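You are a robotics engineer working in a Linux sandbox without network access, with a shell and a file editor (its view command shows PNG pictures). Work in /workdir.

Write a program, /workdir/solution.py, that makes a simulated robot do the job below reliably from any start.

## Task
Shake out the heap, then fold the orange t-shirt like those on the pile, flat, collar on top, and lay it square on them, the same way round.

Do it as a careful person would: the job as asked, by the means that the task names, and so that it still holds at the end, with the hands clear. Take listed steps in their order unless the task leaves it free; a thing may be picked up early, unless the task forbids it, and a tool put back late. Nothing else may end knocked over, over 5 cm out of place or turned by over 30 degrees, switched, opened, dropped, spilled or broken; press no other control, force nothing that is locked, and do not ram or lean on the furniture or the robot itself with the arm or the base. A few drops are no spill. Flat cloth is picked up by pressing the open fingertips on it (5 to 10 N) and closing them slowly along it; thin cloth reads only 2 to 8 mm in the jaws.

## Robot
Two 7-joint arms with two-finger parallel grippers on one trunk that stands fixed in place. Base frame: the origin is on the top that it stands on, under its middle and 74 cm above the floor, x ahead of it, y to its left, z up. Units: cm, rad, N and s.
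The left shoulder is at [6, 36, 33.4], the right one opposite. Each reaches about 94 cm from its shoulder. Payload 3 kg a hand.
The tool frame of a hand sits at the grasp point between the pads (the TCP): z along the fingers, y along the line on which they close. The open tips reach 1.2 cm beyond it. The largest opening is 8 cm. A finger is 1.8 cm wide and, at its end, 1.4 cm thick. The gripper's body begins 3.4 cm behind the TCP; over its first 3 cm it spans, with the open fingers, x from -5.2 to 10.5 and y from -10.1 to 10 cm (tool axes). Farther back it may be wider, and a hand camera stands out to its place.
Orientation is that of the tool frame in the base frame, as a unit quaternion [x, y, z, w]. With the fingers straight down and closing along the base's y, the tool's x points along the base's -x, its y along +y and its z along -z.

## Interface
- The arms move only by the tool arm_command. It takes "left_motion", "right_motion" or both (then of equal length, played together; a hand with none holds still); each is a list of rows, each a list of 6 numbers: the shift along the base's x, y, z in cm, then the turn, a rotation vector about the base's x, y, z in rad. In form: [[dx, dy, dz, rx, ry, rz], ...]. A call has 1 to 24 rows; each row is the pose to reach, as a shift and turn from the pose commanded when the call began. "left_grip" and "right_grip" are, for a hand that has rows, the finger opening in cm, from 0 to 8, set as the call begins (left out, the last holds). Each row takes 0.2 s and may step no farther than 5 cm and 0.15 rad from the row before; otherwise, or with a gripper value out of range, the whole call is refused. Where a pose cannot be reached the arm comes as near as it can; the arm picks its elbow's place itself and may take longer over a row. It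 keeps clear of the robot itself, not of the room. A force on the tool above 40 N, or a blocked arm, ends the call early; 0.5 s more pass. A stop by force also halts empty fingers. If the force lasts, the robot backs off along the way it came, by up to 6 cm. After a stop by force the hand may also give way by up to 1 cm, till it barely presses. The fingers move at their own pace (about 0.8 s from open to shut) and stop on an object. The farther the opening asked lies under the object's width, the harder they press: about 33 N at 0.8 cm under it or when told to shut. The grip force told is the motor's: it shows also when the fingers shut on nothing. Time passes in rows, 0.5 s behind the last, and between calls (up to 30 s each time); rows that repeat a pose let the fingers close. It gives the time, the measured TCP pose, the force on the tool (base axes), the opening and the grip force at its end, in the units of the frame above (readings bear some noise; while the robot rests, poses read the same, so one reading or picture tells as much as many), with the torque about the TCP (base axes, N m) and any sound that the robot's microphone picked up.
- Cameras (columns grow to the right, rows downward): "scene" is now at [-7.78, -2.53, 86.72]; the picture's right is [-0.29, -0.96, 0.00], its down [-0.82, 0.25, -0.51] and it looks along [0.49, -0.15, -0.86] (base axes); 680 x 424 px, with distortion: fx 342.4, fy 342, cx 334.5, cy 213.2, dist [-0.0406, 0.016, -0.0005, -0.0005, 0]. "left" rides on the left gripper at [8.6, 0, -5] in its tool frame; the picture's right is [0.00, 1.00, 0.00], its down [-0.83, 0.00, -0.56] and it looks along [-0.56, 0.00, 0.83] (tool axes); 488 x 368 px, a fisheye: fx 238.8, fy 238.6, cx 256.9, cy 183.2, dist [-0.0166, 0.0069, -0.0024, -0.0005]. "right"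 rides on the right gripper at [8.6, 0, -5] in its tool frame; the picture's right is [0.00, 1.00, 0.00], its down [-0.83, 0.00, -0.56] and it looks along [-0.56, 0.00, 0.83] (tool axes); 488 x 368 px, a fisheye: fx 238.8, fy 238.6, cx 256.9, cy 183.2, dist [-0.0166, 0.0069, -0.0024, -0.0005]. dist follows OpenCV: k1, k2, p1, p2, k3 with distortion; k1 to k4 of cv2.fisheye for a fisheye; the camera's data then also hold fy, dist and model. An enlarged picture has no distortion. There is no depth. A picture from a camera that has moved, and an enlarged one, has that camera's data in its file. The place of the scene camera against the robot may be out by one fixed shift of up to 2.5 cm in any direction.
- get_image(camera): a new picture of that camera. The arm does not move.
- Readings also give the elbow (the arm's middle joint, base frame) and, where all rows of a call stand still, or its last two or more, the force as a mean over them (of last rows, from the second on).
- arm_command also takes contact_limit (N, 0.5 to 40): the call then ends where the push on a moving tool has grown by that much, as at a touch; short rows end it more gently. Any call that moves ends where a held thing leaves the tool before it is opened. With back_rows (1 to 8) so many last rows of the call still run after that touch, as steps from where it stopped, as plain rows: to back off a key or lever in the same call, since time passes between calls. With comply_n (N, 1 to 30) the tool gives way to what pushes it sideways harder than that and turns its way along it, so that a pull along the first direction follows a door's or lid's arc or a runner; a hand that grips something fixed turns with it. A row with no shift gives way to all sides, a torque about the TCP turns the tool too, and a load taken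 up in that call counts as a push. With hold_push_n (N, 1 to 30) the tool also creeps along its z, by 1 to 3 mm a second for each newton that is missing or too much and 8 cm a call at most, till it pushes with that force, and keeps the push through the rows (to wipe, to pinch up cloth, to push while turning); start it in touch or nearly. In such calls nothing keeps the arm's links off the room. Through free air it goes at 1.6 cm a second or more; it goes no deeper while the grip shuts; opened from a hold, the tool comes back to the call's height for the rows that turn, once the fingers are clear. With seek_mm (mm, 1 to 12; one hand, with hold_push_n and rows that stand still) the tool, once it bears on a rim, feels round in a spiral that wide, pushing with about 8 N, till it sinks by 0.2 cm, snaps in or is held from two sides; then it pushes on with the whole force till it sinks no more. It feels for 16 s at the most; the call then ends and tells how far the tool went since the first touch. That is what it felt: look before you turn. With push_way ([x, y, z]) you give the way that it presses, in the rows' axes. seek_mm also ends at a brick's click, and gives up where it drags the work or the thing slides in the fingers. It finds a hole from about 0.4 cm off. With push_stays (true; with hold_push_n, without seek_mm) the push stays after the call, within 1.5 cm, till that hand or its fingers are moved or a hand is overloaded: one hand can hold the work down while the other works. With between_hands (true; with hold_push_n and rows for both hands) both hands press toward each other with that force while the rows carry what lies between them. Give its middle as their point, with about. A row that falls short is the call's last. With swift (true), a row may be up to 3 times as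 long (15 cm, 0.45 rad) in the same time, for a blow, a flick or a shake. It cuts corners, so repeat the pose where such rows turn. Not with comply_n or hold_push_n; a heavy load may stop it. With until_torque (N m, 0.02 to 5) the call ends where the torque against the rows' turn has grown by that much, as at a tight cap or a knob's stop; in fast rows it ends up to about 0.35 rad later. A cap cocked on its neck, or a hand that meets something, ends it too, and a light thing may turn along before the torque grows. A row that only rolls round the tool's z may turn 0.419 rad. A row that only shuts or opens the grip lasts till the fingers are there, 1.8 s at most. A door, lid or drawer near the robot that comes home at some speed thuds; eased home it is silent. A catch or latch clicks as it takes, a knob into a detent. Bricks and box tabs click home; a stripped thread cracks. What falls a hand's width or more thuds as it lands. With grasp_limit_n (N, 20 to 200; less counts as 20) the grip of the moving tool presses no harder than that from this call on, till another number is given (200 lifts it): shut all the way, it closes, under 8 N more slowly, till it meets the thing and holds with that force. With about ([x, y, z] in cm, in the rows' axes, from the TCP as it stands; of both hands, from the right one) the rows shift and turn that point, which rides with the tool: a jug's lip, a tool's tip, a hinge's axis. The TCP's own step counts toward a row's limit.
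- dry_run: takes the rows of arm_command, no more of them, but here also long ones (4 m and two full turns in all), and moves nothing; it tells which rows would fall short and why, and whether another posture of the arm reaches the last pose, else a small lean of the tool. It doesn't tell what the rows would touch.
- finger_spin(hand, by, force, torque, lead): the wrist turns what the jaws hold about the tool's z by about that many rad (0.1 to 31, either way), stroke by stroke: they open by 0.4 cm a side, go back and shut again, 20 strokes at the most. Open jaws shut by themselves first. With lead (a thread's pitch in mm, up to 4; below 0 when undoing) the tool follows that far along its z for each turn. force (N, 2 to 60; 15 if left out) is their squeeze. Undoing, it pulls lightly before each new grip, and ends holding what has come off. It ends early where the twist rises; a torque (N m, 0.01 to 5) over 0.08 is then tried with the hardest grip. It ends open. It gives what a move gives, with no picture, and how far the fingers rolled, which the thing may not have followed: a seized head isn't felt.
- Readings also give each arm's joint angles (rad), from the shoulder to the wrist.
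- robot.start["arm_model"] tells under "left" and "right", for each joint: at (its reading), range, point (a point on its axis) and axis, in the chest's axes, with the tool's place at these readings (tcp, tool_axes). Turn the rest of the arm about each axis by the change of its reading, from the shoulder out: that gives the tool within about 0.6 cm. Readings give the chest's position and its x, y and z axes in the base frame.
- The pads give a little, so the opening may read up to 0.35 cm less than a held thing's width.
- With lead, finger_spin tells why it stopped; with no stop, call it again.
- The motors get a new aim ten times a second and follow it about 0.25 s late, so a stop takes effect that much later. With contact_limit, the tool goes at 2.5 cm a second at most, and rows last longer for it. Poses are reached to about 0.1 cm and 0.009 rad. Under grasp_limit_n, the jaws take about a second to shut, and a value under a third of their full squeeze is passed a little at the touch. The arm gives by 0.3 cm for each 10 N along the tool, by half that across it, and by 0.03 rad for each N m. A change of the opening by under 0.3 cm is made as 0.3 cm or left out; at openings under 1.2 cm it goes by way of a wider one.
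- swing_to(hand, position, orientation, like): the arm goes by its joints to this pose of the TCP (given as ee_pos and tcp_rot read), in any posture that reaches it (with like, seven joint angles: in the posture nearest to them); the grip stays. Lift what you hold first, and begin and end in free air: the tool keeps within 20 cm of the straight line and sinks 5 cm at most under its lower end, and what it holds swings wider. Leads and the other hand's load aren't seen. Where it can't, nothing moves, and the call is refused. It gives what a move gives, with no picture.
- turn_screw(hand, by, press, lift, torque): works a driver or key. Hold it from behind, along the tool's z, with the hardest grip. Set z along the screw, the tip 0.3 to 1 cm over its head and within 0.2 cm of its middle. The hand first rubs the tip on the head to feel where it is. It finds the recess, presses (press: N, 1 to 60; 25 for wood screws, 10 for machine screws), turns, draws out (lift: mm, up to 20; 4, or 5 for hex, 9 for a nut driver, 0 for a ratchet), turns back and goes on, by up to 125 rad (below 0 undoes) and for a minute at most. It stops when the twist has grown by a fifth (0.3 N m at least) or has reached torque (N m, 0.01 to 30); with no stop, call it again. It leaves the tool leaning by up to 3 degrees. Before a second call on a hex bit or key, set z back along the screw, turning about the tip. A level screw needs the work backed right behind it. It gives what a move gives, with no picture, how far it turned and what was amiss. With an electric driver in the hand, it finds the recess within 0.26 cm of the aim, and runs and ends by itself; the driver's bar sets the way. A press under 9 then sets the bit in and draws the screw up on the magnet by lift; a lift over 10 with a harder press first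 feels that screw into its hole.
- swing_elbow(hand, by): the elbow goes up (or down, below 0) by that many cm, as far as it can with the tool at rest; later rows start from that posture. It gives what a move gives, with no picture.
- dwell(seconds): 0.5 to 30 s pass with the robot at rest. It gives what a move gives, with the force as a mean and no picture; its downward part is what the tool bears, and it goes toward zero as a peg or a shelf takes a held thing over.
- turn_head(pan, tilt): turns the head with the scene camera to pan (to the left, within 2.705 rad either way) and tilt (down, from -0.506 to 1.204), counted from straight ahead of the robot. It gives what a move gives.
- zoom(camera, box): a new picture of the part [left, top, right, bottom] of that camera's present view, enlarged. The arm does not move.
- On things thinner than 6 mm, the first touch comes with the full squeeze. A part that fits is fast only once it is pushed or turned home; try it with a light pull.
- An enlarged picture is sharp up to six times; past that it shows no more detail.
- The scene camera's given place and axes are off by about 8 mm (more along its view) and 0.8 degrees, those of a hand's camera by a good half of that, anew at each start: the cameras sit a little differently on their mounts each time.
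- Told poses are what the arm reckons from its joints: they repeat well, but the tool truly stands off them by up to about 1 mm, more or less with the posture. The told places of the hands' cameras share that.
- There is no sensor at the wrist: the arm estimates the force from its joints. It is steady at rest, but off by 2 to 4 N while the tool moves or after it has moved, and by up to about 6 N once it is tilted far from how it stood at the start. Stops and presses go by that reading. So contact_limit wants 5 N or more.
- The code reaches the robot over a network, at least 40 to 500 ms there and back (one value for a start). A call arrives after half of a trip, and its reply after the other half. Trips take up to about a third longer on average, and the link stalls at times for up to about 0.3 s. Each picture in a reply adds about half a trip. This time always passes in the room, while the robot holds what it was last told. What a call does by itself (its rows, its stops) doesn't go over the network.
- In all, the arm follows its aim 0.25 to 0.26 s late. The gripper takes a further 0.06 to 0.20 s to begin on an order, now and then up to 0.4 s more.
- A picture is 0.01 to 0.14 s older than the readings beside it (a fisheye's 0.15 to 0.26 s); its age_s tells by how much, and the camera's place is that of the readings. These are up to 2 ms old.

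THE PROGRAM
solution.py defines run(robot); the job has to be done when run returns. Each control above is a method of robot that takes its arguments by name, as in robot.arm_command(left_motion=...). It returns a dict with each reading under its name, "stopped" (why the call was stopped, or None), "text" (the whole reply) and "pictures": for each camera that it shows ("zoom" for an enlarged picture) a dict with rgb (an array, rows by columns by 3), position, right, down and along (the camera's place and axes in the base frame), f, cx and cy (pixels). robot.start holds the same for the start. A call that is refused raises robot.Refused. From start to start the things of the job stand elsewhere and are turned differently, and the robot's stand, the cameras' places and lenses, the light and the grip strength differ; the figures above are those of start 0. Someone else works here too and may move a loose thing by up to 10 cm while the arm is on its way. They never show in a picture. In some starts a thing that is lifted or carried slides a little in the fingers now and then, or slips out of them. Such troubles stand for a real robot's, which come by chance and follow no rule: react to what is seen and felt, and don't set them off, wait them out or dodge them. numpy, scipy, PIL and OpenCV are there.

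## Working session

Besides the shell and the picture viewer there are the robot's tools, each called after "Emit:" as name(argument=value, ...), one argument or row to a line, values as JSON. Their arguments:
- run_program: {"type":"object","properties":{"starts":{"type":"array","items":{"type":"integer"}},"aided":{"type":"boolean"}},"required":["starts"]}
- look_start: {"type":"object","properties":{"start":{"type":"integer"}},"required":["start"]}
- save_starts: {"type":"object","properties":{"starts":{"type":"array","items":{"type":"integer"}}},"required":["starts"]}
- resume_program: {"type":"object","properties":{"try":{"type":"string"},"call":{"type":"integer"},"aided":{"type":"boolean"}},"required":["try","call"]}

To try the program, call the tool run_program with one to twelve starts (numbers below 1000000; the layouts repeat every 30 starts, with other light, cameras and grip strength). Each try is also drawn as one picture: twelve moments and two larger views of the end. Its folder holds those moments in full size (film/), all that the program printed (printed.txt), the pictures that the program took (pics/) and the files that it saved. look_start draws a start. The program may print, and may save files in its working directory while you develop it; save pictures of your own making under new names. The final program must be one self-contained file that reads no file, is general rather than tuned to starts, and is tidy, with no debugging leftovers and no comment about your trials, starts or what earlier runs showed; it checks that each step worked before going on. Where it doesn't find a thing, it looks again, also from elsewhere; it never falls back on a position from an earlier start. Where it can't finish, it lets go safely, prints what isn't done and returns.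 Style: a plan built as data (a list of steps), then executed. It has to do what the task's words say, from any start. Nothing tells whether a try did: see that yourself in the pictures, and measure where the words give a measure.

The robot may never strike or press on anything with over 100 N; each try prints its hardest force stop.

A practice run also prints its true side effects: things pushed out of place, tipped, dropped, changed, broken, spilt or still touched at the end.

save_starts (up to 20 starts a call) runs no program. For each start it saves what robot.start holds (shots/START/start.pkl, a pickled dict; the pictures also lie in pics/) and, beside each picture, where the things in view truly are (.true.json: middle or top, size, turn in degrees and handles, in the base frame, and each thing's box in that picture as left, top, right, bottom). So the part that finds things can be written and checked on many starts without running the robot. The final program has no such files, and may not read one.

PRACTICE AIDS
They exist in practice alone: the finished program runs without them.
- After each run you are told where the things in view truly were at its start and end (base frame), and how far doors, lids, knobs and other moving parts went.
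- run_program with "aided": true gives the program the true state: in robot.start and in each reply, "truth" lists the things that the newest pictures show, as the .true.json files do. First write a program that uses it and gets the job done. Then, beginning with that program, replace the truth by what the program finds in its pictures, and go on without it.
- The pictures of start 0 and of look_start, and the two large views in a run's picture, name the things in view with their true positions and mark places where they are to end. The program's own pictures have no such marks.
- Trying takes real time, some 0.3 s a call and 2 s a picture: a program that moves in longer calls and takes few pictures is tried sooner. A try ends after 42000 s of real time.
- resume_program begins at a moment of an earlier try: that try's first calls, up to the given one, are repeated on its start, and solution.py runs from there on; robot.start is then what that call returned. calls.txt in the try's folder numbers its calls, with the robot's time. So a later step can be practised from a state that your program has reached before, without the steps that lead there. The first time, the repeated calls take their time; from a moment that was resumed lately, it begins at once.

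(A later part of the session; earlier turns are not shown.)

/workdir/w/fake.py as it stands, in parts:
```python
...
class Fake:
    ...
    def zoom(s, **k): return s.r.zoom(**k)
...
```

```bash
cd /workdir/w; sed -n 420,730p job.py; cat dbg.py
```

```text
            leg = {}
            for h, (first, last, lands) in held.items():
                u, v = first + (last - first) * np.clip(turn / 90 - 1, 0, 1)
                past, z = arc(u - creases[h], turn, lands)
                leg[h] = reaching(h, shape.place((side * (creases[h] - past), v)), z, self.rig.at[h][3],
                                  -inward * tilts[h] * turn / 180)
            legs.append(leg)
        return legs

    def lay_by_side(self, by_shoulder):
        """Draws the shirt, held by a hem corner and a sleeve, onto the table and folds that side over."""
        shape = Shape((self.far - 22.8, self.left_end - 21.0), -90.0)
        hem = np.array([12.3, 1.4])
        sleeve = hem + (5.2, np.sqrt((self.span - 0.7) ** 2 - 5.2 ** 2))
        landing = sleeve if by_shoulder else np.array([np.clip(self.span - 14, 17.5, 21.5), min(sleeve[1], 33)])
        ends = {"left": shape.place(hem), "right": shape.place(sleeve)}
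        inward = -shape.axes[0]
        legs, angle = self.draw_in(ends, direction(-8))
        self.go(*legs, {"left": reaching("left", ends["left"] + 0.8 * inward, 4.5, angle),
                        "right": reaching("right", ends["right"] + 4.6 * inward, 13.0, angle + 180)})
        held = {"left": (hem, hem, 2.9), "right": (sleeve, landing, 3.4)}
        creases = {h: self.crease(spot[1]) for h, (spot, _, _) in held.items()}
        self.go(*self.fold_side(shape, NEAR, held, creases, (90, 130, 180), {h: 20 for h in HANDS}), step=3.0)
        self.laid, self.held_line = shape, (ends["left"], ends["right"])
        self.survey(*self.let_go({h: 3.5 * inward for h in HANDS}))

    def landmarks(self, view, shape, side):
        """Grips at the hem corner, the upper sleeve edge and the sleeve tip of a side, each with its flaw."""
        def way(u, v):
            return np.array([u * side, v]) @ shape.axes

        found = {}
        corner = shape.place(HEM * (side, 1))
        tip = view.extreme(corner, unit(way(1, -1)), 0.3, 8.0)
        if tip is not None:
            step = way(BITE, -1.7)
            square = norm(tip - corner) < 3 and view.around(tip)[1] @ unit(way(1, -1)) > 0.9
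            grip = Grip(tip, step, norm(step), pads=shape.angle) if square else Grip(tip, view.around(tip)[1])
            found["hem"] = grip, norm(tip - corner)
        cuff = shape.place(SLEEVE * (side, 1))
        tip = view.extreme(cuff, way(1, 0), 0.6, 7.0 if self.on_table(cuff, 0) else 14.0)
        if tip is not None:
            found["sleeve"] = Grip(tip, view.around(tip)[1]), norm(tip - cuff) * (1 if self.on_table(cuff, 0) else 0.4)
        out = unit(way(0.65, 0.76))
        for u in (19.5, 18.5, 17.5, 16.5, 15.5):
            spot = shape.place((side * u, np.interp(u, (SHOULDER_SEAM[0], SLEEVE[0]), (SHOULDER_SEAM[1], SLEEVE[1]))))
            tip = view.extreme(spot, out, 3.0, 3.5)
            if tip is not None and self.on_table(tip, 1.4) and view.around(tip)[1] @ out > 0.85:
                found["shoulder"] = Grip(tip, out, BITE, 3.0, heading(out) + 90), norm(tip - spot) + 0.8 * (19.5 - u)
                break
        return found

    def face_down(self, view):
        return len(view.marks) < 0.15 * len(self.pile.view.marks)

    def fresh(self, *spots):
        """How far the farthest of these spots lies from the edge that was held last."""
        if not self.held_line:
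            return 15.0
        left, right = self.held_line
        return max(abs(cross(unit(right - left), spot - left)) for spot in spots)

    def pairs_by_shape(self, view, shape):
        """Pairs of grips on a shirt that lies mostly open, as (merit, pair, hem hand, by the shoulder)."""
        sides = {side: self.landmarks(view, shape, side) for side in (1, -1) if not (self.laid and side == NEAR)}
        for marks in sides.values():
            for name, worth in (("shoulder", 11), ("sleeve", 9)):
                if name in marks and "hem" in marks:
                    (hem, flaw), (upper, other_flaw) = marks["hem"], marks[name]
                    for hem_hand, pair in (("left", as_pair(hem, upper)), ("right", as_pair(upper, hem))):
                        if pair:
                            left, right = pair["left"].xy, pair["right"].xy
                            keeps_face = (cross(right - left, shape.middle - left) > 0) == (hem_hand == "left")
                            merit = worth - 0.5 * (flaw + other_flaw) + 1.0 * (keeps_face == self.face_down(view))
                            merit -= 2 * (hem_hand == "right")
                            merit -= 5 * (self.fresh(left, right) < 11)
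                            yield merit, pair, hem_hand, name == "shoulder"
        hems = [marks["hem"] for marks in sides.values() if "hem" in marks]
        if len(hems) == 2:
            grips = [Grip(g.tip, g.out, 2.4) for g, _ in hems]
            for pair in filter(None, (as_pair(*grips), as_pair(*grips[::-1]))):
                yield 4.5 - 0.3 * (hems[0][1] + hems[1][1]), pair, None, False

    def pairs_by_tips(self, view):
        """Pairs of neighbouring tips of the outline, best where they lie far from the edge held last."""
        tips = [tip for tip in view.corners() if tip[0][0] < self.far + 0.5]
        for a, b in itertools.permutations(tips, 2):
            span = norm(a[0] - b[0])
            pair = as_pair(Grip(a[0], a[1]), Grip(b[0], b[1])) if 18 < span < 44 else None
            if pair:
                beside = cross(unit(b[0] - a[0]), view.points[::16] - a[0])
                cut_off = min((beside > 1).mean(), (beside < -1).mean())
                fresh = self.fresh(a[0], b[0])
                depth, place = view.notch(a[0], b[0])
                armpit = 2.5 < depth < 11 and abs(place - 0.5) > 0.1 and span > 23
                merit = 1.3 * (a[2] + b[2]) - 5 * cut_off + fresh / 12 - abs(span - 29) / 12 + 1.2 * armpit
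                yield merit, pair, None, False

    def pairs_by_swap(self, view):
        """The two ends that were just put down, each for the other hand."""
        near, far = self.held_line
        tips = [view.extreme(spot, direction(deg), 0.3, 6.0) for spot, deg in ((far, 55), (near, 125))]
        if all(tip is not None for tip in tips):
            pair = as_pair(*(Grip(tip, view.around(tip)[1]) for tip in tips))
            if pair:
                yield 8.5, pair, "left", self.swapped

    def choose_pair(self, view, shape):
        options = list(self.pairs_by_tips(view))
        if self.swapped is not None:
            options += self.pairs_by_swap(view)
        if view.area > 0.5 * AREA and shape.matched(view) > 62:
            options += self.pairs_by_shape(view, shape)
        options = [o for o in sorted(options, key=lambda o: -o[0]) if not self.has_failed(o[1].values())]
        log("options", [(round(float(o[0]), 1), o[2], o[3]) for o in options[:6]])
        for _, pair, hem_hand, by_shoulder in options[:6]:
            low = {h: g.pose(0) for h, g in pair.items()}
            if self.rig.feasible(self.hover(pair), low, *self.raising(low["left"][:3], low["right"][:3])[:2]):
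                return pair, hem_hand, by_shoulder
        return None, None, False

    def near_edge(self, view, shape):
        """How far the folded side lies from the shirt's middle, at distances from the hem."""
        own = shape.own(view.points)
        vs = np.arange(3.0, 39.0, 3.5)
        return vs, np.array([own[abs(own[:, 1] - v) < 1.5, 0].max(initial=0) for v in vs])

    def side_is_folded(self, view, shape):
        if not self.laid:
            return False
        vs, edge = self.near_edge(view, shape)
        far_half = np.vstack([(-5, 1), HALF[:-1] * 0.95 + (0, 1), (-5, 39)]) * (FAR, 1)
        marks = self.landmarks(view, shape, FAR)
        off = edge - self.crease(vs)
        log("folded? face_down", self.face_down(view), "print %.1f cover %.2f off" % (len(view.marks) / RES ** 2, shape.covered(view, far_half)), off.round(1), {k: round(float(m[1]), 1) for k, m in marks.items()})
        return (self.face_down(view) and shape.covered(view, far_half) > 0.95 and np.abs(off).max() < 3.0
                and all(name in marks and marks[name][1] < 2.5 for name in ("hem", "shoulder")))

    def spread(self):
        """Takes the shirt up again and again till it lies open, face down, with its near side folded."""
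        best = stalls = 0
        for _ in range(ROUNDS):
            try:
                view = self.view or self.survey()
                self.shape = shape = fit_shape(view, self.laid)
                share = view.area / AREA
                log("ROUND t=%.0f area %.2f matched %.0f spilt %.0f angle %.0f middle" % (self.rig.state["t"], share, shape.matched(view), shape.spilt(view), shape.angle), shape.middle.round(1), "laid", self.laid and self.laid.middle.round(1))
                show("survey", view.rgb, view.mask, [c[0] for c in view.corners()], [shape.place(PATTERN)])
                if self.side_is_folded(view, shape):
                    return
                if wall() > LIMIT: raise KeyboardInterrupt
                if self.laid and shape.matched(view) < 70:
                    self.laid, shape = None, fit_shape(view)
                stalls = 0 if share > min(best + 0.05, 0.68) else stalls + (self.swapped is None)
                best = max(best, share)
                pair, hem_hand, by_shoulder = self.choose_pair(view, shape) if share > 0.26 and stalls < 2 else (None,) * 3
                self.swapped = None
                if not pair:
                    best = stalls = 0
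                    self.shake_out()
                    continue
                show("pair", view.rgb, view.mask, [g.xy for g in pair.values()])
                self.attempt(pair, flat=share > 0.6)
                self.lift()
                self.lay(hem_hand, by_shoulder)
            except Trouble as trouble:
                log("TROUBLE", trouble)
                self.recover()
        raise Trouble("the shirt would not lie open")

    def fold_far_side(self):
        view, shape = self.view, self.shape
        marks = self.landmarks(view, shape, FAR)
        pair = as_pair(marks["hem"][0], marks["shoulder"][0])
        if not pair:
            raise Trouble("the far side is out of reach")
        vs, edge = self.near_edge(view, shape)
        near_line = np.polyfit(vs, edge, 1)
        self.pinch(pair)
        outward, up = -shape.axes[0], shape.axes[1]
        shift = outward * np.clip(self.far - 13.5 - shape.middle[0], 3, 10)
        shift += up * np.clip(pair["left"].tip[1] + 8.5 - self.pile_side, 0, 3)
        held, creases = {}, {}
        for h, slip, lands in (("left", -0.5, 3.0), ("right", 1.0, 3.8)):
            spot = shape.own(pair[h].caught()) * (FAR, 1) + (0, slip)
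            held[h] = spot, spot, lands
            creases[h] = 1.5 * self.crease(spot[1]) - 0.5 * np.polyval(near_line, spot[1])
        self.shape = shape = Shape(shape.middle + shift, shape.angle)
        log("FAR", held, creases)
        drawn = {h: reaching(h, shape.place(spot * (FAR, 1)), 2.3, pair[h].yaw) for h, (spot, _, _) in held.items()}
        self.go(drawn, *self.fold_side(shape, FAR, held, creases, (45, 90, 130, 180), {"left": 20, "right": 6}), step=2.6)
        self.survey(*self.let_go({"left": -3.5 * outward, "right": 3.0 * up}), z=0.7)
        self.measure("strip", up)

    def measure(self, name, way):
        self.box = box = Box(self.view, way)
        log("MEASURE", name, box.middle.round(1), "%.0f %.1f x %.1f fill %.2f jut %.1f" % (box.angle, box.width, box.length, box.fill, box.jut))
        show(name, self.view.rgb, self.view.mask, [], [box.corners])
        self.rig.closeup(self.scene, np.dstack([GRID, np.zeros(MAP_SHAPE)])[50:210:20, 170:430:20])

    def take_end(self, thick, tilt, opening):
        """Pinches both corners of the end opposite the collar, the far one with the left hand."""
        box, view = self.box, self.view
        angle = line_angle(np.zeros(2), box.across)
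        end = view.points[(view.points - box.middle) @ box.way < 5 - box.length / 2]
        middle = box.middle - box.way * box.length / 2 + box.across * np.median((end - box.middle) @ box.across)
        pair = {}
        for hand, side in (("left", -1), ("right", 1)):
            grip = Grip(middle + side * box.across * GAP / 2, -box.way, BITE * opening / 4, 3.0, opening=opening)
            grip.thick, grip.tilt, grip.above, grip.wary = thick, tilt, 11.0, 8.0 * (hand == "left")
            pair[hand] = grip.taken_by(hand, angle + 90 * (side + 1), 12)
            if not pair[hand]:
                raise Trouble("the end of the shirt is out of reach")
        self.go(parted(self.hover(pair), box.way))
        self.rig.straighten(HANDS)
        self.pinch(pair)
        return angle

    def hands_middle(self):
        return (self.rig.at["left"][:2] + self.rig.at["right"][:2]) / 2

    def fold_in_half(self):
        box = self.box
        angle = self.take_end(0.25, 2.5, 4.0)
        start, up = self.hands_middle(), box.way
        start = start - up * np.clip(self.pile_side - 3.0 - start[1], 0, 7)
        crease = box.length - (self.pile.length - 1.2)
        rope = crease - (BITE + 1.6) - 0.8
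        end = start + (rope + arc(rope, 180, 5.0)[0]) * up

        def over(high, apart, splay, fades):
            legs = [tight(self.hands_middle() - up, 3.5, angle), tight(start, 4.0, angle)]
            for turn in (30, 60, 90, 120, 150, 180):
                past, z = arc(rope, turn, 5.0, high)
                middle = start + (rope + past) * up
                crowded = np.clip(middle[1] / 15 + 1, 0, 1) if fades else 1
                legs.append(tight(middle, z, angle, apart=11 + crowded * (np.array(apart) - 11), splay=splay * crowded))
            return legs

        styles = (((20, 11), 0, False), ((20, 20), 22, True), ((26, 16), 0, False))
        ways = [over(high, *style) for high in (0.75, 0.55) for style in styles]
        self.go(*next((legs for legs in ways if self.rig.feasible(*legs, step=3.6)), ways[3]), step=3.6)
        self.holding.clear()
        self.rig.still(HANDS, 1, grip=4)
        legs = [tight(end + s * up, z, angle) for s, z in ((3.2, 5.3), (2.5, 10), (-10, 16))]
        self.survey(*legs, parted(legs[-1], up), z=1.2)
        self.measure("packet", up)

    def lay_on_pile(self):
        rig, box = self.rig, self.box
        self.pile = pile = self.find_pile()
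        self.to_survey()
        angle = self.take_end(0.8, 5.0, 4.5)
        start, up, rope = self.hands_middle(), box.way, box.length + 0.5
        high, goal = pile.z + rope + 6, line_angle(np.zeros(2), direction(pile.angle - 90))
        self.go(tight(start + 2 * up, 7, angle), tight(start + 8 * up, 18, angle),
                tight(np.array([40, start[1] + 8 * up[1]]), high, angle), step=3.0)
        rig.picture("scene")
        self.go(tight(np.array([42.0, 4.0]), high, goal), step=3.0)
        rig.picture("scene")

        def over(s, z, lean):
            return tight(pile.middle + s * pile.way, pile.z + z, goal, -lean * pile.way)

        edge = pile.length / 2
        self.go(over(3, rope + 5, 35), step=3.5)
        for back, lean in ((0.5, 45), (0.5, 65), (2, 45), (2, 65), (3.5, 50), (3.5, 70), (5, 60), (7, 60)):
            legs = [over(back - edge, rope + 3.5, lean), over(back - edge, rope - 0.5, lean),
                    over(max(back + 1, 4) - edge, rope - 2.5, lean), over(2, 11.5, 45), over(edge - 3, 5.5, 40), over(edge - 0.5, 3.4, 40)]
            if rig.feasible(*legs):
                break
        log("PLACE", back, lean)
        self.go(legs[0], step=3.0, rest=3)
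        self.go(*legs[1:], step=2.2)
        legs = self.let_go({h: 3.0 * pile.way for h in HANDS}, 4.5)
        self.go(*legs, {"left": pose((46, 40), 30, -90, (0, 10)), "right": pose((46, 5), 32, 90)}, {"right": ASIDE["right"]})
        done = self.find_pile()
        log("DONE offset", ((done.middle - pile.middle) @ np.array([pile.across, pile.way]).T).round(1), "turn %.0f" % wrap(done.angle - pile.angle))
        self.go({"left": pose((45, 2), 40, -90)})
        self.robot.turn_head(pan=0.55, tilt=0.95)
        rig.closeup(rig.picture("scene"), np.array([[*(pile.middle + d), 4] for d in ((18, 18), (-18, -18), (18, -18), (-18, 18))]))


LIMIT = 6500
ROUNDS = 12


def run(robot):
    job = Job(robot)
    try:
        job.look_around()
        try:
            job.shake_out()
        except Trouble as trouble:
            log("TROUBLE", trouble)
            job.recover()
        for step in (job.spread, job.fold_far_side, job.fold_in_half, job.lay_on_pile):
            log("STEP", step.__name__)
            step()
    except (Trouble, KeyboardInterrupt) as trouble:
        log("END", trouble)
        print(trouble)
    except Exception:
        log(traceback.format_exc())
        print(traceback.format_exc()[-200:])
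    print("wall %.0f" % wall())
import time, traceback
TRUTH = {}
_LOG = []
_T = [time.time(), time.time()]
def wall(): return time.time() - _T[0]
def log(*a):
    _LOG.append(" ".join(str(x) for x in a))
    with open("log.txt", "w") as f:
        f.write("\n".join(_LOG) + "\n")
def log_call(s, args):
    log("  t=%.1f" % s["t"], *["%s (%.1f %.1f %.1f) w%.2f F(%.0f %.0f %.0f) e%.0f q(%.1f %.1f %.1f %.1f %.1f %.1f %.1f)" % (h[0], *s[h + "_ee_pos"], s[h + "_width"], *s[h + "_ft_force"], s[h + "_elbow"][0], *s[h + "_joint angles"]) for h in HANDS],
        "%.0fs" % (time.time() - _T[1]), {k: v for k, v in args.items() if "motion" not in k} or "", s["stopped"] or "")
    _T[1] = time.time()
def note_truth(r):
    for t in r.get("truth") or []:
        if t["name"] == "orange t-shirt":
            if t["own_corners"] != TRUTH.get("own_corners"):
                log("    T", t["own_corners"], t["neck"], t["lies_open"], t["top_z"])
            TRUTH.update(t)
_N = [0]
def show(name, rgb, mask=None, pts=(), lines=()):
    im = cv2.resize(np.ascontiguousarray(rgb[:, :, ::-1]), None, fx=2, fy=2, interpolation=cv2.INTER_CUBIC)
    P = lambda p: np.int32(np.rint(to_pixels(np.array(p)[..., :2]) * 2 + 0.5))
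    if mask is not None:
        cv2.drawContours(im, [c * 2 for c in borders(mask)], -1, (0, 255, 0), 1)
    for l in lines:
        cv2.polylines(im, [P(l)], True, (255, 255, 0), 1)
    for p in pts:
        cv2.circle(im, tuple(int(v) for v in P(p)), 4, (255, 0, 255), -1)
    if TRUTH and im.shape[0] == 576:
        for n, p in zip("HHSSN", TRUTH["own_corners"] + [TRUTH["neck"]]):
            if p[2] < 9: cv2.putText(im, n, tuple(int(v) for v in P(p) + (-4, 4)), 0, 0.45, (255, 0, 0), 2)
    _N[0] += 1
    log("  show", _N[0], name)
    cv2.imwrite("d%02d_%s.png" % (_N[0], name), im)
```

```bash
cd /workdir/w; cat hang2.py; echo ------; cat fake.py; echo -----; cat mock2.py; cat mk.sh
```

```text
from hang import *
H=hangs('017')
z, y = np.meshgrid(np.arange(44.5, -2, -1 / RES), np.arange(32, -32, -1 / RES), indexing="ij")
spots = np.dstack([np.full(z.shape, HANG[0]), HANG[1] + y, z])
ims=[]
for n,f,i in H:
    rgb,seen=sample(cam(f),spots)
    ob,og=warmth(rgb)
    m=orange(rgb)|((rgb[...,0]>240)&(ob>0.27)&(og>0.07))
    cloth=largest(grow(grow(grow(grow(m&seen&(y<24),-0.25),0.25),0.5),-0.5))
    pale=cv2.morphologyEx(1-ob,cv2.MORPH_TOPHAT,disc(1.5))
    inner=grow(cloth,-1.25)&(z<39)
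    pr=[(inner&(pale>t)).sum()/16 for t in (0.07,0.1,0.14)]
    T=i['T']; top=T[:,2]>39.5
    kind=''.join(c+('l' if p[1]>-13 else 'r') for c,p in zip('HHSSN',T) if p[2]>39.5 and abs(p[1]+13)>i['span']/2-5)
    depth=np.where(cloth.any(0),46-np.where(cloth,z,99).min(0),0); ys=y[0]
    low=z[cloth].min(); off=y[cloth&(z<low+4)].mean()
    # outline features
    ins=np.abs(ys)<i['span']/2
    d=cv2.GaussianBlur(depth.astype(np.float32)[None],(0,0),2)[0]
    k=int(np.abs(ys-off).argmin())
    def notch(sl):
        pts=np.c_[np.arange(len(d))[sl]/4,d[sl]]; pts=pts[pts[:,1]>20]
        if len(pts)<5: return 0
        h=cv2.convexHull(np.float32(np.vstack([pts,[pts[0,0],0],[pts[-1,0],0]])))
        return max(cv2.pointPolygonTest(h,(float(a),float(b)),True) for a,b in pts)
    nl,nr=notch(slice(0,k+1)),notch(slice(k,None))
    print('%-6s %-8s span %.0f area %4.0f fill %.1f depth %.0f off %5.1f notch %.1f %.1f print'%(n,kind,i['span'],cloth.sum()/16,cloth.sum()/16/i['span'],46-low,off,nl,nr),np.round(pr,1))
    im=rgb[:,:,::-1].copy(); im[inner&(pale>0.1)]=(255,0,255); cv2.drawContours(im,borders(cloth),-1,(0,255,0),1)
    im=cv2.resize(im,(200,146),interpolation=cv2.INTER_AREA); cv2.putText(im,n+' '+kind,(3,140),0,.45,(0,0,0),2); ims.append(im)
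while len(ims)%10: ims.append(ims[0]*0)
cv2.imwrite('/tmp/a.png',np.vstack([np.hstack(ims[k:k+10]) for k in range(0,len(ims),10)]))
------
SHORT = True

# test harness: scripted cloth drawn into the hand cameras' pictures; the arms move 9 cm higher than told
import inspect
class Fake:
    def __init__(s, robot, up=9.0, case=None):
        s.r, s.up, s.Refused = robot, up, robot.Refused
        s.w = {h: 8.0 for h in HANDS}
        s.start = s.fix(robot.start)
        s.case = int(abs(robot.start["left_ee_pos"][0]) * 100) % 12 if case is None else case
        log("CASE", s.case)
        s.polys = [np.array([(31, -26), (35, -5), (48, -13), (48, -26)], float)]
        s.sides = 0; s.real_pile = False
    def fix(s, st):
        st = dict(st)
        for h in HANDS:
            p = list(st[h + "_ee_pos"]); p[2] -= s.up; st[h + "_ee_pos"] = p; st[h + "_width"] = s.w[h]
        return st
    def turn_head(s, **k): return s.r.turn_head(**k)
    def zoom(s, **k): return s.r.zoom(**k)
    def swing_to(s, **k):
        k["position"][2] += s.up
        return s.fix(s.r.swing_to(**k))
    def dry_run(s, **k):
        return s.r.dry_run(**k)
    def arm_command(s, **k):
        k.pop("hold_push_n", None)
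        for h in HANDS:
            if h + "_grip" in k: s.w[h] = max(0.4, k[h + "_grip"])
        if k.pop("contact_limit", None):
            j = s.job; span = norm(j.rig.tcp("left") - j.rig.tcp("right")); want = 49 if len(s.polys[0]) < 8 else 35.5
            n = int(np.clip((want - span) / 2, 1, 12))
            for h in HANDS: k[h + "_motion"] = k[h + "_motion"][:n]
        up0 = s.up
        return s.fix(s.r.arm_command(**k))
    def get_image(s, camera):
        r = s.r.get_image(camera=camera)
        if camera == "scene" or (s.real_pile and "find_pile" in [f.function for f in inspect.stack()]): return r
        cam = dict(r["pictures"][camera]); cam["position"] = np.array(cam["position"]) - (0, 0, s.up)
        names = [f.function for f in inspect.stack()]
        j = s.job
        if "pinch" not in names and "find_pile" not in names and camera in ("left", "right"):
            if "shake_out" in names and j.holding:
                h = sorted(j.holding)[0]; p = j.rig.tcp(h)[:2]; g = -1 if h == "left" else 1
                s.polys = [p + np.array([(-6, 5 * g), (-7, 28 * g), (1, 36 * g), (7, 29 * g), (6, 5 * g)])]
            elif "lay_flat" in names:
                L, R = j.held_line; c = s.case % 6
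                a, b = [(HEM * (-1, 1), SLEEVE), (SLEEVE * (-1, 1), HEM), (SLEEVE, SLEEVE * (-1, 1)), (HEM * (-1, 1), HEM), (HEM * (-1, 1), SLEEVE), (SLEEVE * (-1, 1), HEM)][c]
                ang = heading(R - L) - heading(b - a) + 90
                sh = Shape((0, 0), ang); sh.middle = (L + R) / 2 - sh.place((a + b) / 2)
                P = sh.place(PATTERN); n = unit([-(R - L)[1], (R - L)[0]]); d = (P - L) @ n
                dense = np.vstack([np.linspace(P[i - 1], P[i], 20) for i in range(len(P))]); d = (dense - L) @ n
                s.polys = [dense - np.minimum(d + 2, 0)[:, None] * n]
            elif "lay_to_swap" in names:
                R, L = j.held_line
                s.polys = [np.array([L + (1, 1.5), L + (-5, -6), L + (2, -25), L + (0, -25), R + (4, -22), R + (3, -8), R + (-1, 1.5), (L + R) / 2 - (0, 3)])]
            elif "lay_by_side" in names:
                P = PATTERN.copy(); P[:, 0] = np.minimum(P[:, 0], 8.8)
                s.polys = [j.laid.place(P)]; s.sh = j.laid
                s.sides += 1
            elif "fold_far_side" in names:
                s.sh = j.shape
                s.polys = [s.sh.place([(-9, 0), (9, 0), (9, 42), (-9, 42)])]
            elif "fold_in_half" in names:
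                s.polys = [s.sh.place([(-9, 14), (9, 14), (9, 36), (-9, 36)])]
        im = np.full(MAP_SHAPE + (3,), (190, 170, 140), np.uint8)
        im[(GRID[..., 0] < 55.3) & (GRID[..., 1] > -42.6)] = (120, 130, 135)
        pile = Shape([(29, 26), (39, 37), (29, 37), (39, 26), (29.5, 36), (29, 31)][s.case // 2], [-22, -25, -24, 24, 15, 24][s.case // 2])
        if not s.real_pile: im[paint(pile.place([(-9, 10), (9, 10), (9, 32), (-9, 32)]))] = (210, 100, 40)
        if not s.real_pile: im[paint(pile.place([(-5, 24), (5, 24), (5, 27), (-5, 27)]))] = (230, 220, 210)
        for P in s.polys: im[paint(P)] = (210, 100, 40)
        U, V = np.meshgrid(np.arange(488), np.arange(368)); a = (U - cam["cx"]) / cam["f"]; b = (V - cam["cy"]) / cam["fy"]
        td = np.hypot(a, b) + 1e-9; t = td * (1 + 0.012 * td ** 2)
        D = (np.sin(t) * a / td)[..., None] * cam["right"] + (np.sin(t) * b / td)[..., None] * cam["down"] + np.cos(t)[..., None] * cam["along"]
        z = 5.0 if "find_pile" in names else 0.4
        k = (z - cam["position"][2]) / np.minimum(D[..., 2], -0.05)
        px = to_pixels(cam["position"][:2] + k[..., None] * D[..., :2]).astype(np.float32)
        cam["rgb"] = cv2.remap(im, px[..., 0], px[..., 1], cv2.INTER_LINEAR, borderValue=(100, 100, 100))
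        return {"pictures": {camera: cam}}
_run, _Job = run, Job
ROUNDS = 5
def run(robot, up=0.7, case=None):
    global Job
    if up:
        r = Rig(robot)
        r.move({"left": pose((45, 20), 30, -90), "right": pose((40, -19), 14, 0)}, grip={"right": 7})
        r.move({"right": pose((40, -19), 4, 0)}); r.still(["right"], 8, hold_push_n=7); r.still(["right"], 1, grip=0, hold_push_n=7)
        r.move({"right": pose((45, -25), 50, 0)}, {"right": pose((75, -40), 40, 0, (25, 0))}, {"right": pose((75, -40), 15, 0, (25, 0))}); r.still(["right"], 3, grip=8)
        r.move({"right": pose((75, -40), 35, 0, (25, 0))}, {"right": pose((45, -40), 35, 0)})
        class S: pass
        w = S(); w.start = r.state; w.Refused = robot.Refused
        for n in ("turn_head", "zoom", "swing_to", "arm_command", "get_image", "dry_run"): setattr(w, n, getattr(robot, n))
        case = int(abs(robot.start["left_ee_pos"][0]) * 100) % 12
        robot = w
    f = Fake(robot, up, case); f.real_pile = up > 0
    class Job(_Job):
        def __init__(s, robot):
            _Job.__init__(s, robot); f.job = s
        def shake_out(s):
            if not SHORT: return _Job.shake_out(s)
            if f.case % 2:
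                s.laid = Shape((32.5, s.left_end - 21), -90.)
                P = PATTERN.copy(); P[:, 0] = np.minimum(P[:, 0], 12.8)
                f.polys = [s.laid.place(P)]
            else:
                f.polys = [Shape((33.5, s.left_end - 21), 103.).place(PATTERN)]
        def lowest_tip(s): return 30, 0
    _run(f)
-----
import sys,pickle,numpy as np,os
from scipy.spatial.transform import Rotation as Rot
sys.path.insert(0,'/workdir/w')
import kin
np.set_printoptions(precision=1,suppress=True,linewidth=190)
UP=float(os.environ.get('UP',0)); VERB=int(os.environ.get('V',0))
def segd(a,b,c,d):
    t=np.linspace(0,1,12)[:,None]; return np.linalg.norm((a+(b-a)*t)[:,None]-(c+(d-c)*t),axis=-1).min()
def parts(h,q):
    P,Q,pts,axs=kin.fk(h,q,True)
    return dict(upper=(pts[1],pts[2]),fore=(pts[3],pts[4]),wrist=(pts[4],P-20.7*Q[:,2]),hand=(P-27*Q[:,2],P-8*Q[:,2]))
def clear(q):
    L,R=parts('left',q['left']),parts('right',q['right'])
    return min((segd(*a,*b),k+'-'+l) for k,a in L.items() for l,b in R.items() if (k,l)!=('hand','hand'))
class R:
    class Refused(Exception):pass
    def __init__(s,i):
        s.start=pickle.load(open(f'/workdir/shots/{i}/start.pkl','rb')); s.s=dict(s.start); s.q={h:np.array(s.s[h+'_joint angles']) for h in('left','right')}
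    def get_image(s,camera):
        c=dict(s.start['pictures'][camera])
        if camera!='scene':
            Q=Rot.from_quat(s.s[camera+'_tcp_rot'])
            c['position']=np.array(s.s[camera+'_ee_pos'])+Q.apply([8.6,0,-5]); c['right']=Q.apply([0,1,0]); c['down']=Q.apply([-.83,0,-.5578]); c['along']=Q.apply([-.5578,0,.83])
        return {'pictures':{camera:c}}
    def zoom(s,**k): return {'pictures':{'zoom':s.start['pictures']['scene']}}
    def dry_run(s,**k):
        q=dict(s.q); bad=False
        for h in q:
            for row in k.get(h+'_motion',[]):
                q[h],e=kin.ik(h,np.array(s.s[h+'_ee_pos'])+row[:3],Rot.from_rotvec(row[3:])*Rot.from_quat(s.s[h+'_tcp_rot']),q[h]); bad|=e>.5
        return {'text':'would fall short' if bad else 'ok'}
    def turn_head(s,**k): return s.s
    def note(s,h):
        P,Q,pts,_=kin.fk(h,s.q[h],True)
        s.s[h+'_ee_pos']=P.round(2).tolist(); s.s[h+'_tcp_rot']=Rot.from_matrix(Q).as_quat().tolist(); s.s[h+'_elbow']=pts[3]; s.s[h+'_joint angles']=s.q[h]
    def swing_to(s,hand,position,orientation,like):
        s.s=dict(s.s); old=s.q[hand]; s.q[hand],e=kin.ik(hand,np.array(position),Rot.from_quat(orientation),like); s.note(hand)
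        if VERB: print('    swing',hand,old,'->',s.q[hand],round(e,1))
        s.s['t']+=1.5
        return s.s
    def arm_command(s,**k):
        s.s=dict(s.s); hs=[h for h in('left','right') if h+'_motion' in k]; n=len(k[hs[0]+'_motion'])
        W={h:dict(e=0,el=99,q3=0,q5=0) for h in hs}; C=(99,'')
        for i in range(n):
            for h in hs:
                row=np.array(k[h+'_motion'][i]); last=np.array(k[h+'_motion'][i-1]) if i else np.zeros(6)
                for t in(.5,1):
                    r=last+(row-last)*t
                    s.q[h],e=kin.ik(h,np.array(s.s[h+'_ee_pos'])+r[:3],Rot.from_rotvec(r[3:])*Rot.from_quat(s.s[h+'_tcp_rot']),s.q[h])
                w=W[h]; w['e']=max(w['e'],e); w['el']=min(w['el'],kin.fk(h,s.q[h],True)[2][3][0]); w['q3']=max(w['q3'],abs(s.q[h][2])); w['q5']=max(w['q5'],abs(s.q[h][4]))
            C=min(C,clear(s.q))
        for h in hs: s.note(h)
        s.s['t']+=n*.2+.8; s.s['stopped']=None; s.s['text']=''
        bad=any(w['e']>.3 or w['el']<-13.5 or w['q3']>1 for w in W.values()) or C[0]<13
        if (bad or VERB) and n>3:
            import inspect
            print('  %s t=%.0f'%('BAD' if bad else 'ok ',s.s['t']),[f.function for f in inspect.stack() if f.function not in('arm_command','command','move','go','run','<module>','spread')][::-1],*['%s%s q3 %.1f(%.1f) q5 %.1f e %.1f el %.0f |'%(h[0],np.round(s.s[h+'_ee_pos']),s.q[h][2],w['q3'],w['q5'],w['e'],w['el']) for h,w in W.items()],'%.0f %s'%C)
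        return s.s
d='/tmp/mk%s'%sys.argv[1]; os.makedirs(d,exist_ok=True); os.chdir(d); os.system('rm -f *.png')
exec(''.join(open('/workdir/w/'+f+'.py').read() for f in('dbg','base','job','fake')))
SHORT=not os.environ.get('LONG')
_run0=run
rb=R(int(sys.argv[2]) if len(sys.argv)>2 else 0)
f=Fake(rb,UP,int(sys.argv[1]))
_Fake=Fake; Fake=lambda *a:f
run(rb,0,int(sys.argv[1]))
print('\n'.join(l[:170] for l in _LOG if l.split()[0] in('END','TROUBLE','PLACE','Traceback','DONE')))
for c in "$@"; do (V=${V:-0} python3 mock2.py $c 0 > /tmp/o$c 2>&1 &) ; [ $((++n%2)) = 0 ] && sleep 16; done; sleep 3; while pgrep -f mock2.py >/dev/null; do sleep 1; done
for c in "$@"; do echo == $c; cut -c1-200 /tmp/o$c | grep -v "^    swing" | sed -e "s/'//g"; done
```

```bash
cd /workdir; ls runs | tail -14; ls runs/017_start9; grep -v "^  t=\|DRY\|show" runs/017_start9/log.txt | cut -c1-220 | tail -50; cat shots/9/pics/*scene.true.json 2>/dev/null | head -c 2500
```

```text
016_start7
016_start9
017_start0
017_start1
017_start10
017_start11
017_start2
017_start3
017_start4
017_start5
017_start6
017_start7
017_start8
017_start9
calls.txt
d01_pile.png
d02_heap.png
d03_close.png
d04_trail.png
d05_close.png
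d06_face.png
d07_survey.png
d08_pair.png
d09_close.png
d10_close.png
d11_face.png
d12_survey.png
d13_pair.png
d14_close.png
d15_close.png
d16_face.png
d17_survey.png
d18_close.png
d19_close.png
d20_strip.png
d21_close.png
d22_close.png
d23_packet.png
d24_pile.png
d25_close.png
d26_close.png
d27_pile.png
film
film.png
log.txt
pics
printed.txt
solution.py
TAUT 45.6
    T [[42.0, -13.3, 30.2], [44.0, 11.1, 45.8], [33.9, -4.0, 19.3], [43.8, -36.4, 43.7]] [39.2, -29.0, 23.5] 0.26 46.5
HANG depth 43.0 offset 2.1 None False
    T [[34.2, -12.6, 0.5], [21.7, 8.9, 0.6], [48.3, -2.7, 0.6], [27.3, -34.2, 2.4]] [42.5, -28.3, 0.2] 0.52 3.8
STEP spread
ROUND t=74 area 0.55 matched 70 spilt 9 angle 328 middle [ 25.6 -17.1] laid None
options [(8.3, 'left', True), (6.0, 'left', False), (5.1, None, False), (4.2, None, False), (3.0, None, False), (2.9, None, False)]
  aim left [0.8 0. ] 0.25
  aim right [0.8 0. ] 0.11
PINCH {'left': ([22.2, 6.1], 2.2, -30, 0, 0.39), 'right': ([47.4, -8.3], 1.3, 99, 0, 0.3)}
TAUT 33.6
    T [[45.2, 7.8, 21.2], [44.3, 6.3, 44.5], [47.4, -28.1, 45.7], [43.8, -19.6, 5.5]] [42.9, -33.1, 26.4] 0.14 46.9
HANG depth 42.5 offset -5.5 left True
    T [[42.0, 12.9, 0.7], [33.1, 11.6, 1.1], [38.3, -18.7, 0.8], [54.9, -18.9, 0.9]] [30.7, -28.8, 0.2] 0.64 3.6
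ROUND t=110 area 0.67 matched 78 spilt 0 angle -83 middle [ 30.  -10.1] laid [33.6 -9. ]
folded? face_down False print 4.8 cover 0.99 off [-3.8 -3.3 -3.2 -2.8 -2.5 -2.2 -2.2 -2.2 -1.9 -1.6 -1.6] {'hem': 0.4, 'sleeve': 0.6, 'shoulder': 0.9}
options [(11.4, 'left', True), (9.5, 'left', False), (5.1, None, False), (4.2, None, False), (3.1, None, False), (2.7, None, False)]
  aim left [0.  0.2] 0.06
  aim right [-0.5  0.2] 0.09
PINCH {'left': ([41.4, 10.7], 2.1, -83, 0, 0.33), 'right': ([50.4, -21.5], 1.3, 48, 0, 0.33)}
TAUT 35.6
    T [[44.2, 7.7, 45.8], [42.8, 7.8, 16.3], [41.2, -20.2, 5.0], [47.1, -29.6, 44.9]] [43.5, -33.0, 26.0] 0.13 46.4
HANG depth 44.8 offset -9.2 left True
    T [[32.1, 12.1, 1.9], [48.7, 9.8, 1.2], [55.3, -23.9, 0.7], [37.5, -21.7, 1.3]] [30.3, -31.1, 0.2] 0.71 3.7
ROUND t=142 area 0.75 matched 100 spilt 0 angle -93 middle [ 32. -11.] laid [33.6 -9. ]
folded? face_down True print 0.0 cover 1.00 off [ 0.  -0.  -0.  -0.2 -0.4 -0.7 -1.  -1.8 -1.9 -1.9 -1.9] {'hem': 0.2, 'sleeve': 0.3, 'shoulder': 1.2}
STEP fold_far_side
  aim left [0. 0.] 0.02
  aim right [-0.2  0.5] 0.08
PINCH {'left': ([46.9, 7.6], 2.1, -93, 0, 0.45), 'right': ([50.4, -25.8], 1.3, 38, 0, 0.3)}
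FAR {'left': (array([12.24709559,  1.15982902]), array([12.24709559,  1.15982902]), 3.0), 'right': (array([18.06129967, 34.61876245]), array([18.06129967, 34.61876245]), 3.8)} {'left': np.float64(7.641319095743006), 'rig
    T [[40.9, 11.3, 1.7], [43.7, 9.9, 2.0], [46.2, -25.6, 2.6], [45.2, -22.5, 1.6]] [40.2, -31.9, 0.2] 0.42 4.1
MEASURE strip [ 41.7 -11.3] -92 14.6 x 42.9 fill 1.00 jut 1.4
STEP fold_in_half
  aim left [0.  0.3] 0.11
  aim right [ 0.1 -0.1] 0.10
PINCH {'left': ([48.0, 9.0], 1.3, -182, 12, 0.36), 'right': ([34.6, 9.0], 1.3, -2, 12, 0.36)}
    T [[40.1, -29.4, 0.2], [46.0, -23.8, 0.6], [47.5, -18.7, 1.0], [46.2, -15.8, 1.2]] [42.5, -25.5, 0.2] 0.22 4.7
MEASURE packet [ 41.8 -17.4] -85 15.3 x 21.5 fill 1.00 jut 1.7
STEP lay_on_pile
pile [34.4 29.5] 4.0 18.1 x 21.4 way 4 print 25.8 fill 1.01 jut 0.8
  aim left [-0.1  0.2] 0.12
  aim right [ 0.1 -0.3] 0.07
PINCH {'left': ([47.2, -7.5], 1.5, -175, 12, 0.78), 'right': ([33.8, -9.0], 1.5, 5, 12, 0.78)}
    T [[36.3, -18.3, 10.6], [41.7, -17.8, 13.1], [45.9, -16.6, 18.1], [44.5, -15.2, 21.4]] [39.7, -14.9, 12.3] 0.07 32.8
    T [[43.9, -0.9, 10.5], [44.0, 6.2, 12.1], [42.4, 10.0, 17.6], [41.0, 8.9, 21.4]] [41.0, 4.5, 12.4] 0.08 33.2
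PLACE 0.5 45
    T [[24.4, 22.2, 5.7], [25.3, 31.5, 5.4], [30.4, 35.3, 6.6], [33.1, 34.4, 8.4]] [25.9, 29.4, 5.8] 0.24 9.5
pile [35.2 29.5] 7.75 16.8 x 21.4 way 5 print 22.8 fill 1.00 jut 0.9
DONE offset [0.1 0.8] turn 1
{"time_s": 0.0, "things": [{"name": "orange t-shirt", "centre": [40.5, -17.8, 2.7], "corners": [[50.1, -19.5, 4.4], [44.7, -4.7, 0.3], [28.9, -19.4, 0.8], [42.2, -29.8, 0.7]], "top_z": 7.7, "own_corners": [[40.5, -16.7, 0.1], [37.8, -21.9, 0.1], [35.8, -25.4, 0.2], [45.0, -9.8, 0.1]], "lies_open": 0.25, "neck": [30.9, -22.4, 0.3], "box": [263, 183, 336, 233]}]}
```

```bash
cd /workdir; cat w/hang.py; cat w/rows.py; cat w/libv.py
```

```text
from libv import *
exec(open('dbg.py').read()+open('base.py').read())
HANG=np.array([44.,-13.])
def hangs(run):
    out=[]
    for d in sorted(glob.glob(f'/workdir/runs/{run}_start*'),key=lambda d:int(d.split('start')[1])):
        L=open(d+'/log.txt').read().split('\n'); info=[]
        for l in L:
            if l.startswith('TAUT'): span=float(l.split()[1])
            if l.startswith('    T '):
                m=re.match(r'    T (\[\[.*\]\]) (\[.*\])',l); T=np.array(ast.literal_eval(m.group(1))+[ast.literal_eval(m.group(2))])
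            m=re.match(r'  show (\d+) face',l)
            if m: info.append(dict(n=int(m.group(1)),span=span,T=T))
        Z=[f for f in sorted(glob.glob(d+'/pics/*zoom.png'))]
        c0=cam(Z[0]); Z=[f for f in Z if np.allclose(cam(f)['along'],c0['along'],atol=2e-3) and abs(cam(f)['f']-c0['f'])<3 and abs(cam(f)['cy']-c0['cy'])<3]
        if len(Z)!=len(info): print('mismatch',d,len(Z),len(info))
        out+=[(d.split('start')[1]+':%d'%i['n'],f,i) for f,i in zip(Z,info)]
    return out
if __name__=='__main__':
    H=hangs('017'); print(len(H))
    ims=[cv2.resize(cv2.imread(f),(480,480*cv2.imread(f).shape[0]//cv2.imread(f).shape[1])) for n,f,i in H if n in ('5:21','5:26','11:16','11:31','6:16','6:11','10:26','8:11')]
    h=min(i.shape[0] for i in ims); ims=[i[:h] for i in ims]
    cv2.imwrite('/tmp/a.png',np.vstack([np.hstack(ims[:4]),np.hstack(ims[4:8])]))
import sys,glob,cv2,numpy as np,re
# rows.py out.png run size pattern starts...
out,run,size,pat=sys.argv[1:5]; size=int(size); rows=[]
for s in sys.argv[5:]:
    ims=[];last=None
    for f in sorted(glob.glob(f'/workdir/runs/{run}_start{s}/d*_*.png'),key=lambda f:int(re.search(r'/d(\d+)_',f).group(1))):
        if not re.search(pat,f.split('/')[-1]): continue
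        im=cv2.imread(f)
        if im.shape[0]==576: im=im[60:500,330:860]
        im=cv2.resize(im,(int(size*1.2),size),interpolation=cv2.INTER_AREA)
        cv2.putText(im,s+':'+f.split('/')[-1][1:-4],(3,14),0,0.5,(255,255,255),2);cv2.putText(im,s+':'+f.split('/')[-1][1:-4],(3,14),0,0.5,(0,0,0),1)
        ims.append(im)
    rows.append(ims[:max(1,int(2000//(size*1.2)))])
n=max(map(len,rows))
cv2.imwrite(out,np.vstack([np.hstack(r+[np.zeros_like(rows[0][0])]*(n-len(r))) for r in rows]))
import json,glob,re,os,ast,numpy as np,cv2
def cam(f):
    j=json.load(open(f[:-4]+'.json')); j=j.get('camera',j)
    c={k:(np.array(v) if isinstance(v,list) and k!='dist' else v) for k,v in j.items()}
    c['rgb']=cv2.imread(f)[:,:,::-1].copy(); return c
def surveys(run):
    """(name, [left,right], info) for each survey of a run"""
    out=[]
    for d in sorted(glob.glob(f'/workdir/runs/{run}_start*'),key=lambda d:int(d.split('start')[1])):
        L=open(d+'/log.txt').read().split('\n')
        calls={int(l.split()[0]):float(l.split()[1]) for l in open(d+'/calls.txt') if l[:1].isdigit()}
        fs=sorted(glob.glob(d+'/pics/*_left.png'))
        pairs=[]
        for f in fs:
            n=int(os.path.basename(f)[:3]); g=d+'/pics/%03d_right.png'%(n+1)
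            if n and os.path.exists(g):
                c=cam(f)
                if c['position'][2]>44: pairs.append((f,g))
        info=[];T=None
        for l in L:
            if l.startswith('table'): tab=[float(x) for x in re.findall(r'-?[\d.]+',l)]
            if l.startswith('    T '):
                m=re.match(r'    T (\[\[.*\]\]) (\[.*\])',l); T=np.array(ast.literal_eval(m.group(1))+[ast.literal_eval(m.group(2))])
            m=re.match(r'  show (\d+) (survey|strip|packet|heap)',l)
            if m and (m.group(2)!='heap' or not info): info.append(dict(n=int(m.group(1)),kind=m.group(2),T=T,far=tab[0],side=tab[1]))
        if len(info)!=len(pairs): print('mismatch',d,len(info),len(pairs))
        for i,p in zip(info,pairs): out.append((d.split('start')[1]+':%d'%i['n'],p,i))
    return out
```

```bash
cd /workdir; python3 - <<'E'
import cv2,glob,numpy as np
ims=[]
for s in (0,1,2,4,9):
    f=sorted(glob.glob(f'runs/017_start{s}/pics/*zoom.png'))[-1]
    im=cv2.imread(f); ims.append(cv2.resize(im,(600,480)))
ims.append(cv2.resize(cv2.imread('runs/017_start9/d01_pile.png')[100:420,80:480],(600,480)))
cv2.imwrite('/tmp/a.png',np.vstack([np.hstack(ims[:3]),np.hstack(ims[3:])]))
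E
python3 w/rows.py /tmp/b.png 017 330 'survey|strip|packet' 0 9 4
```

```text
(no output)
```

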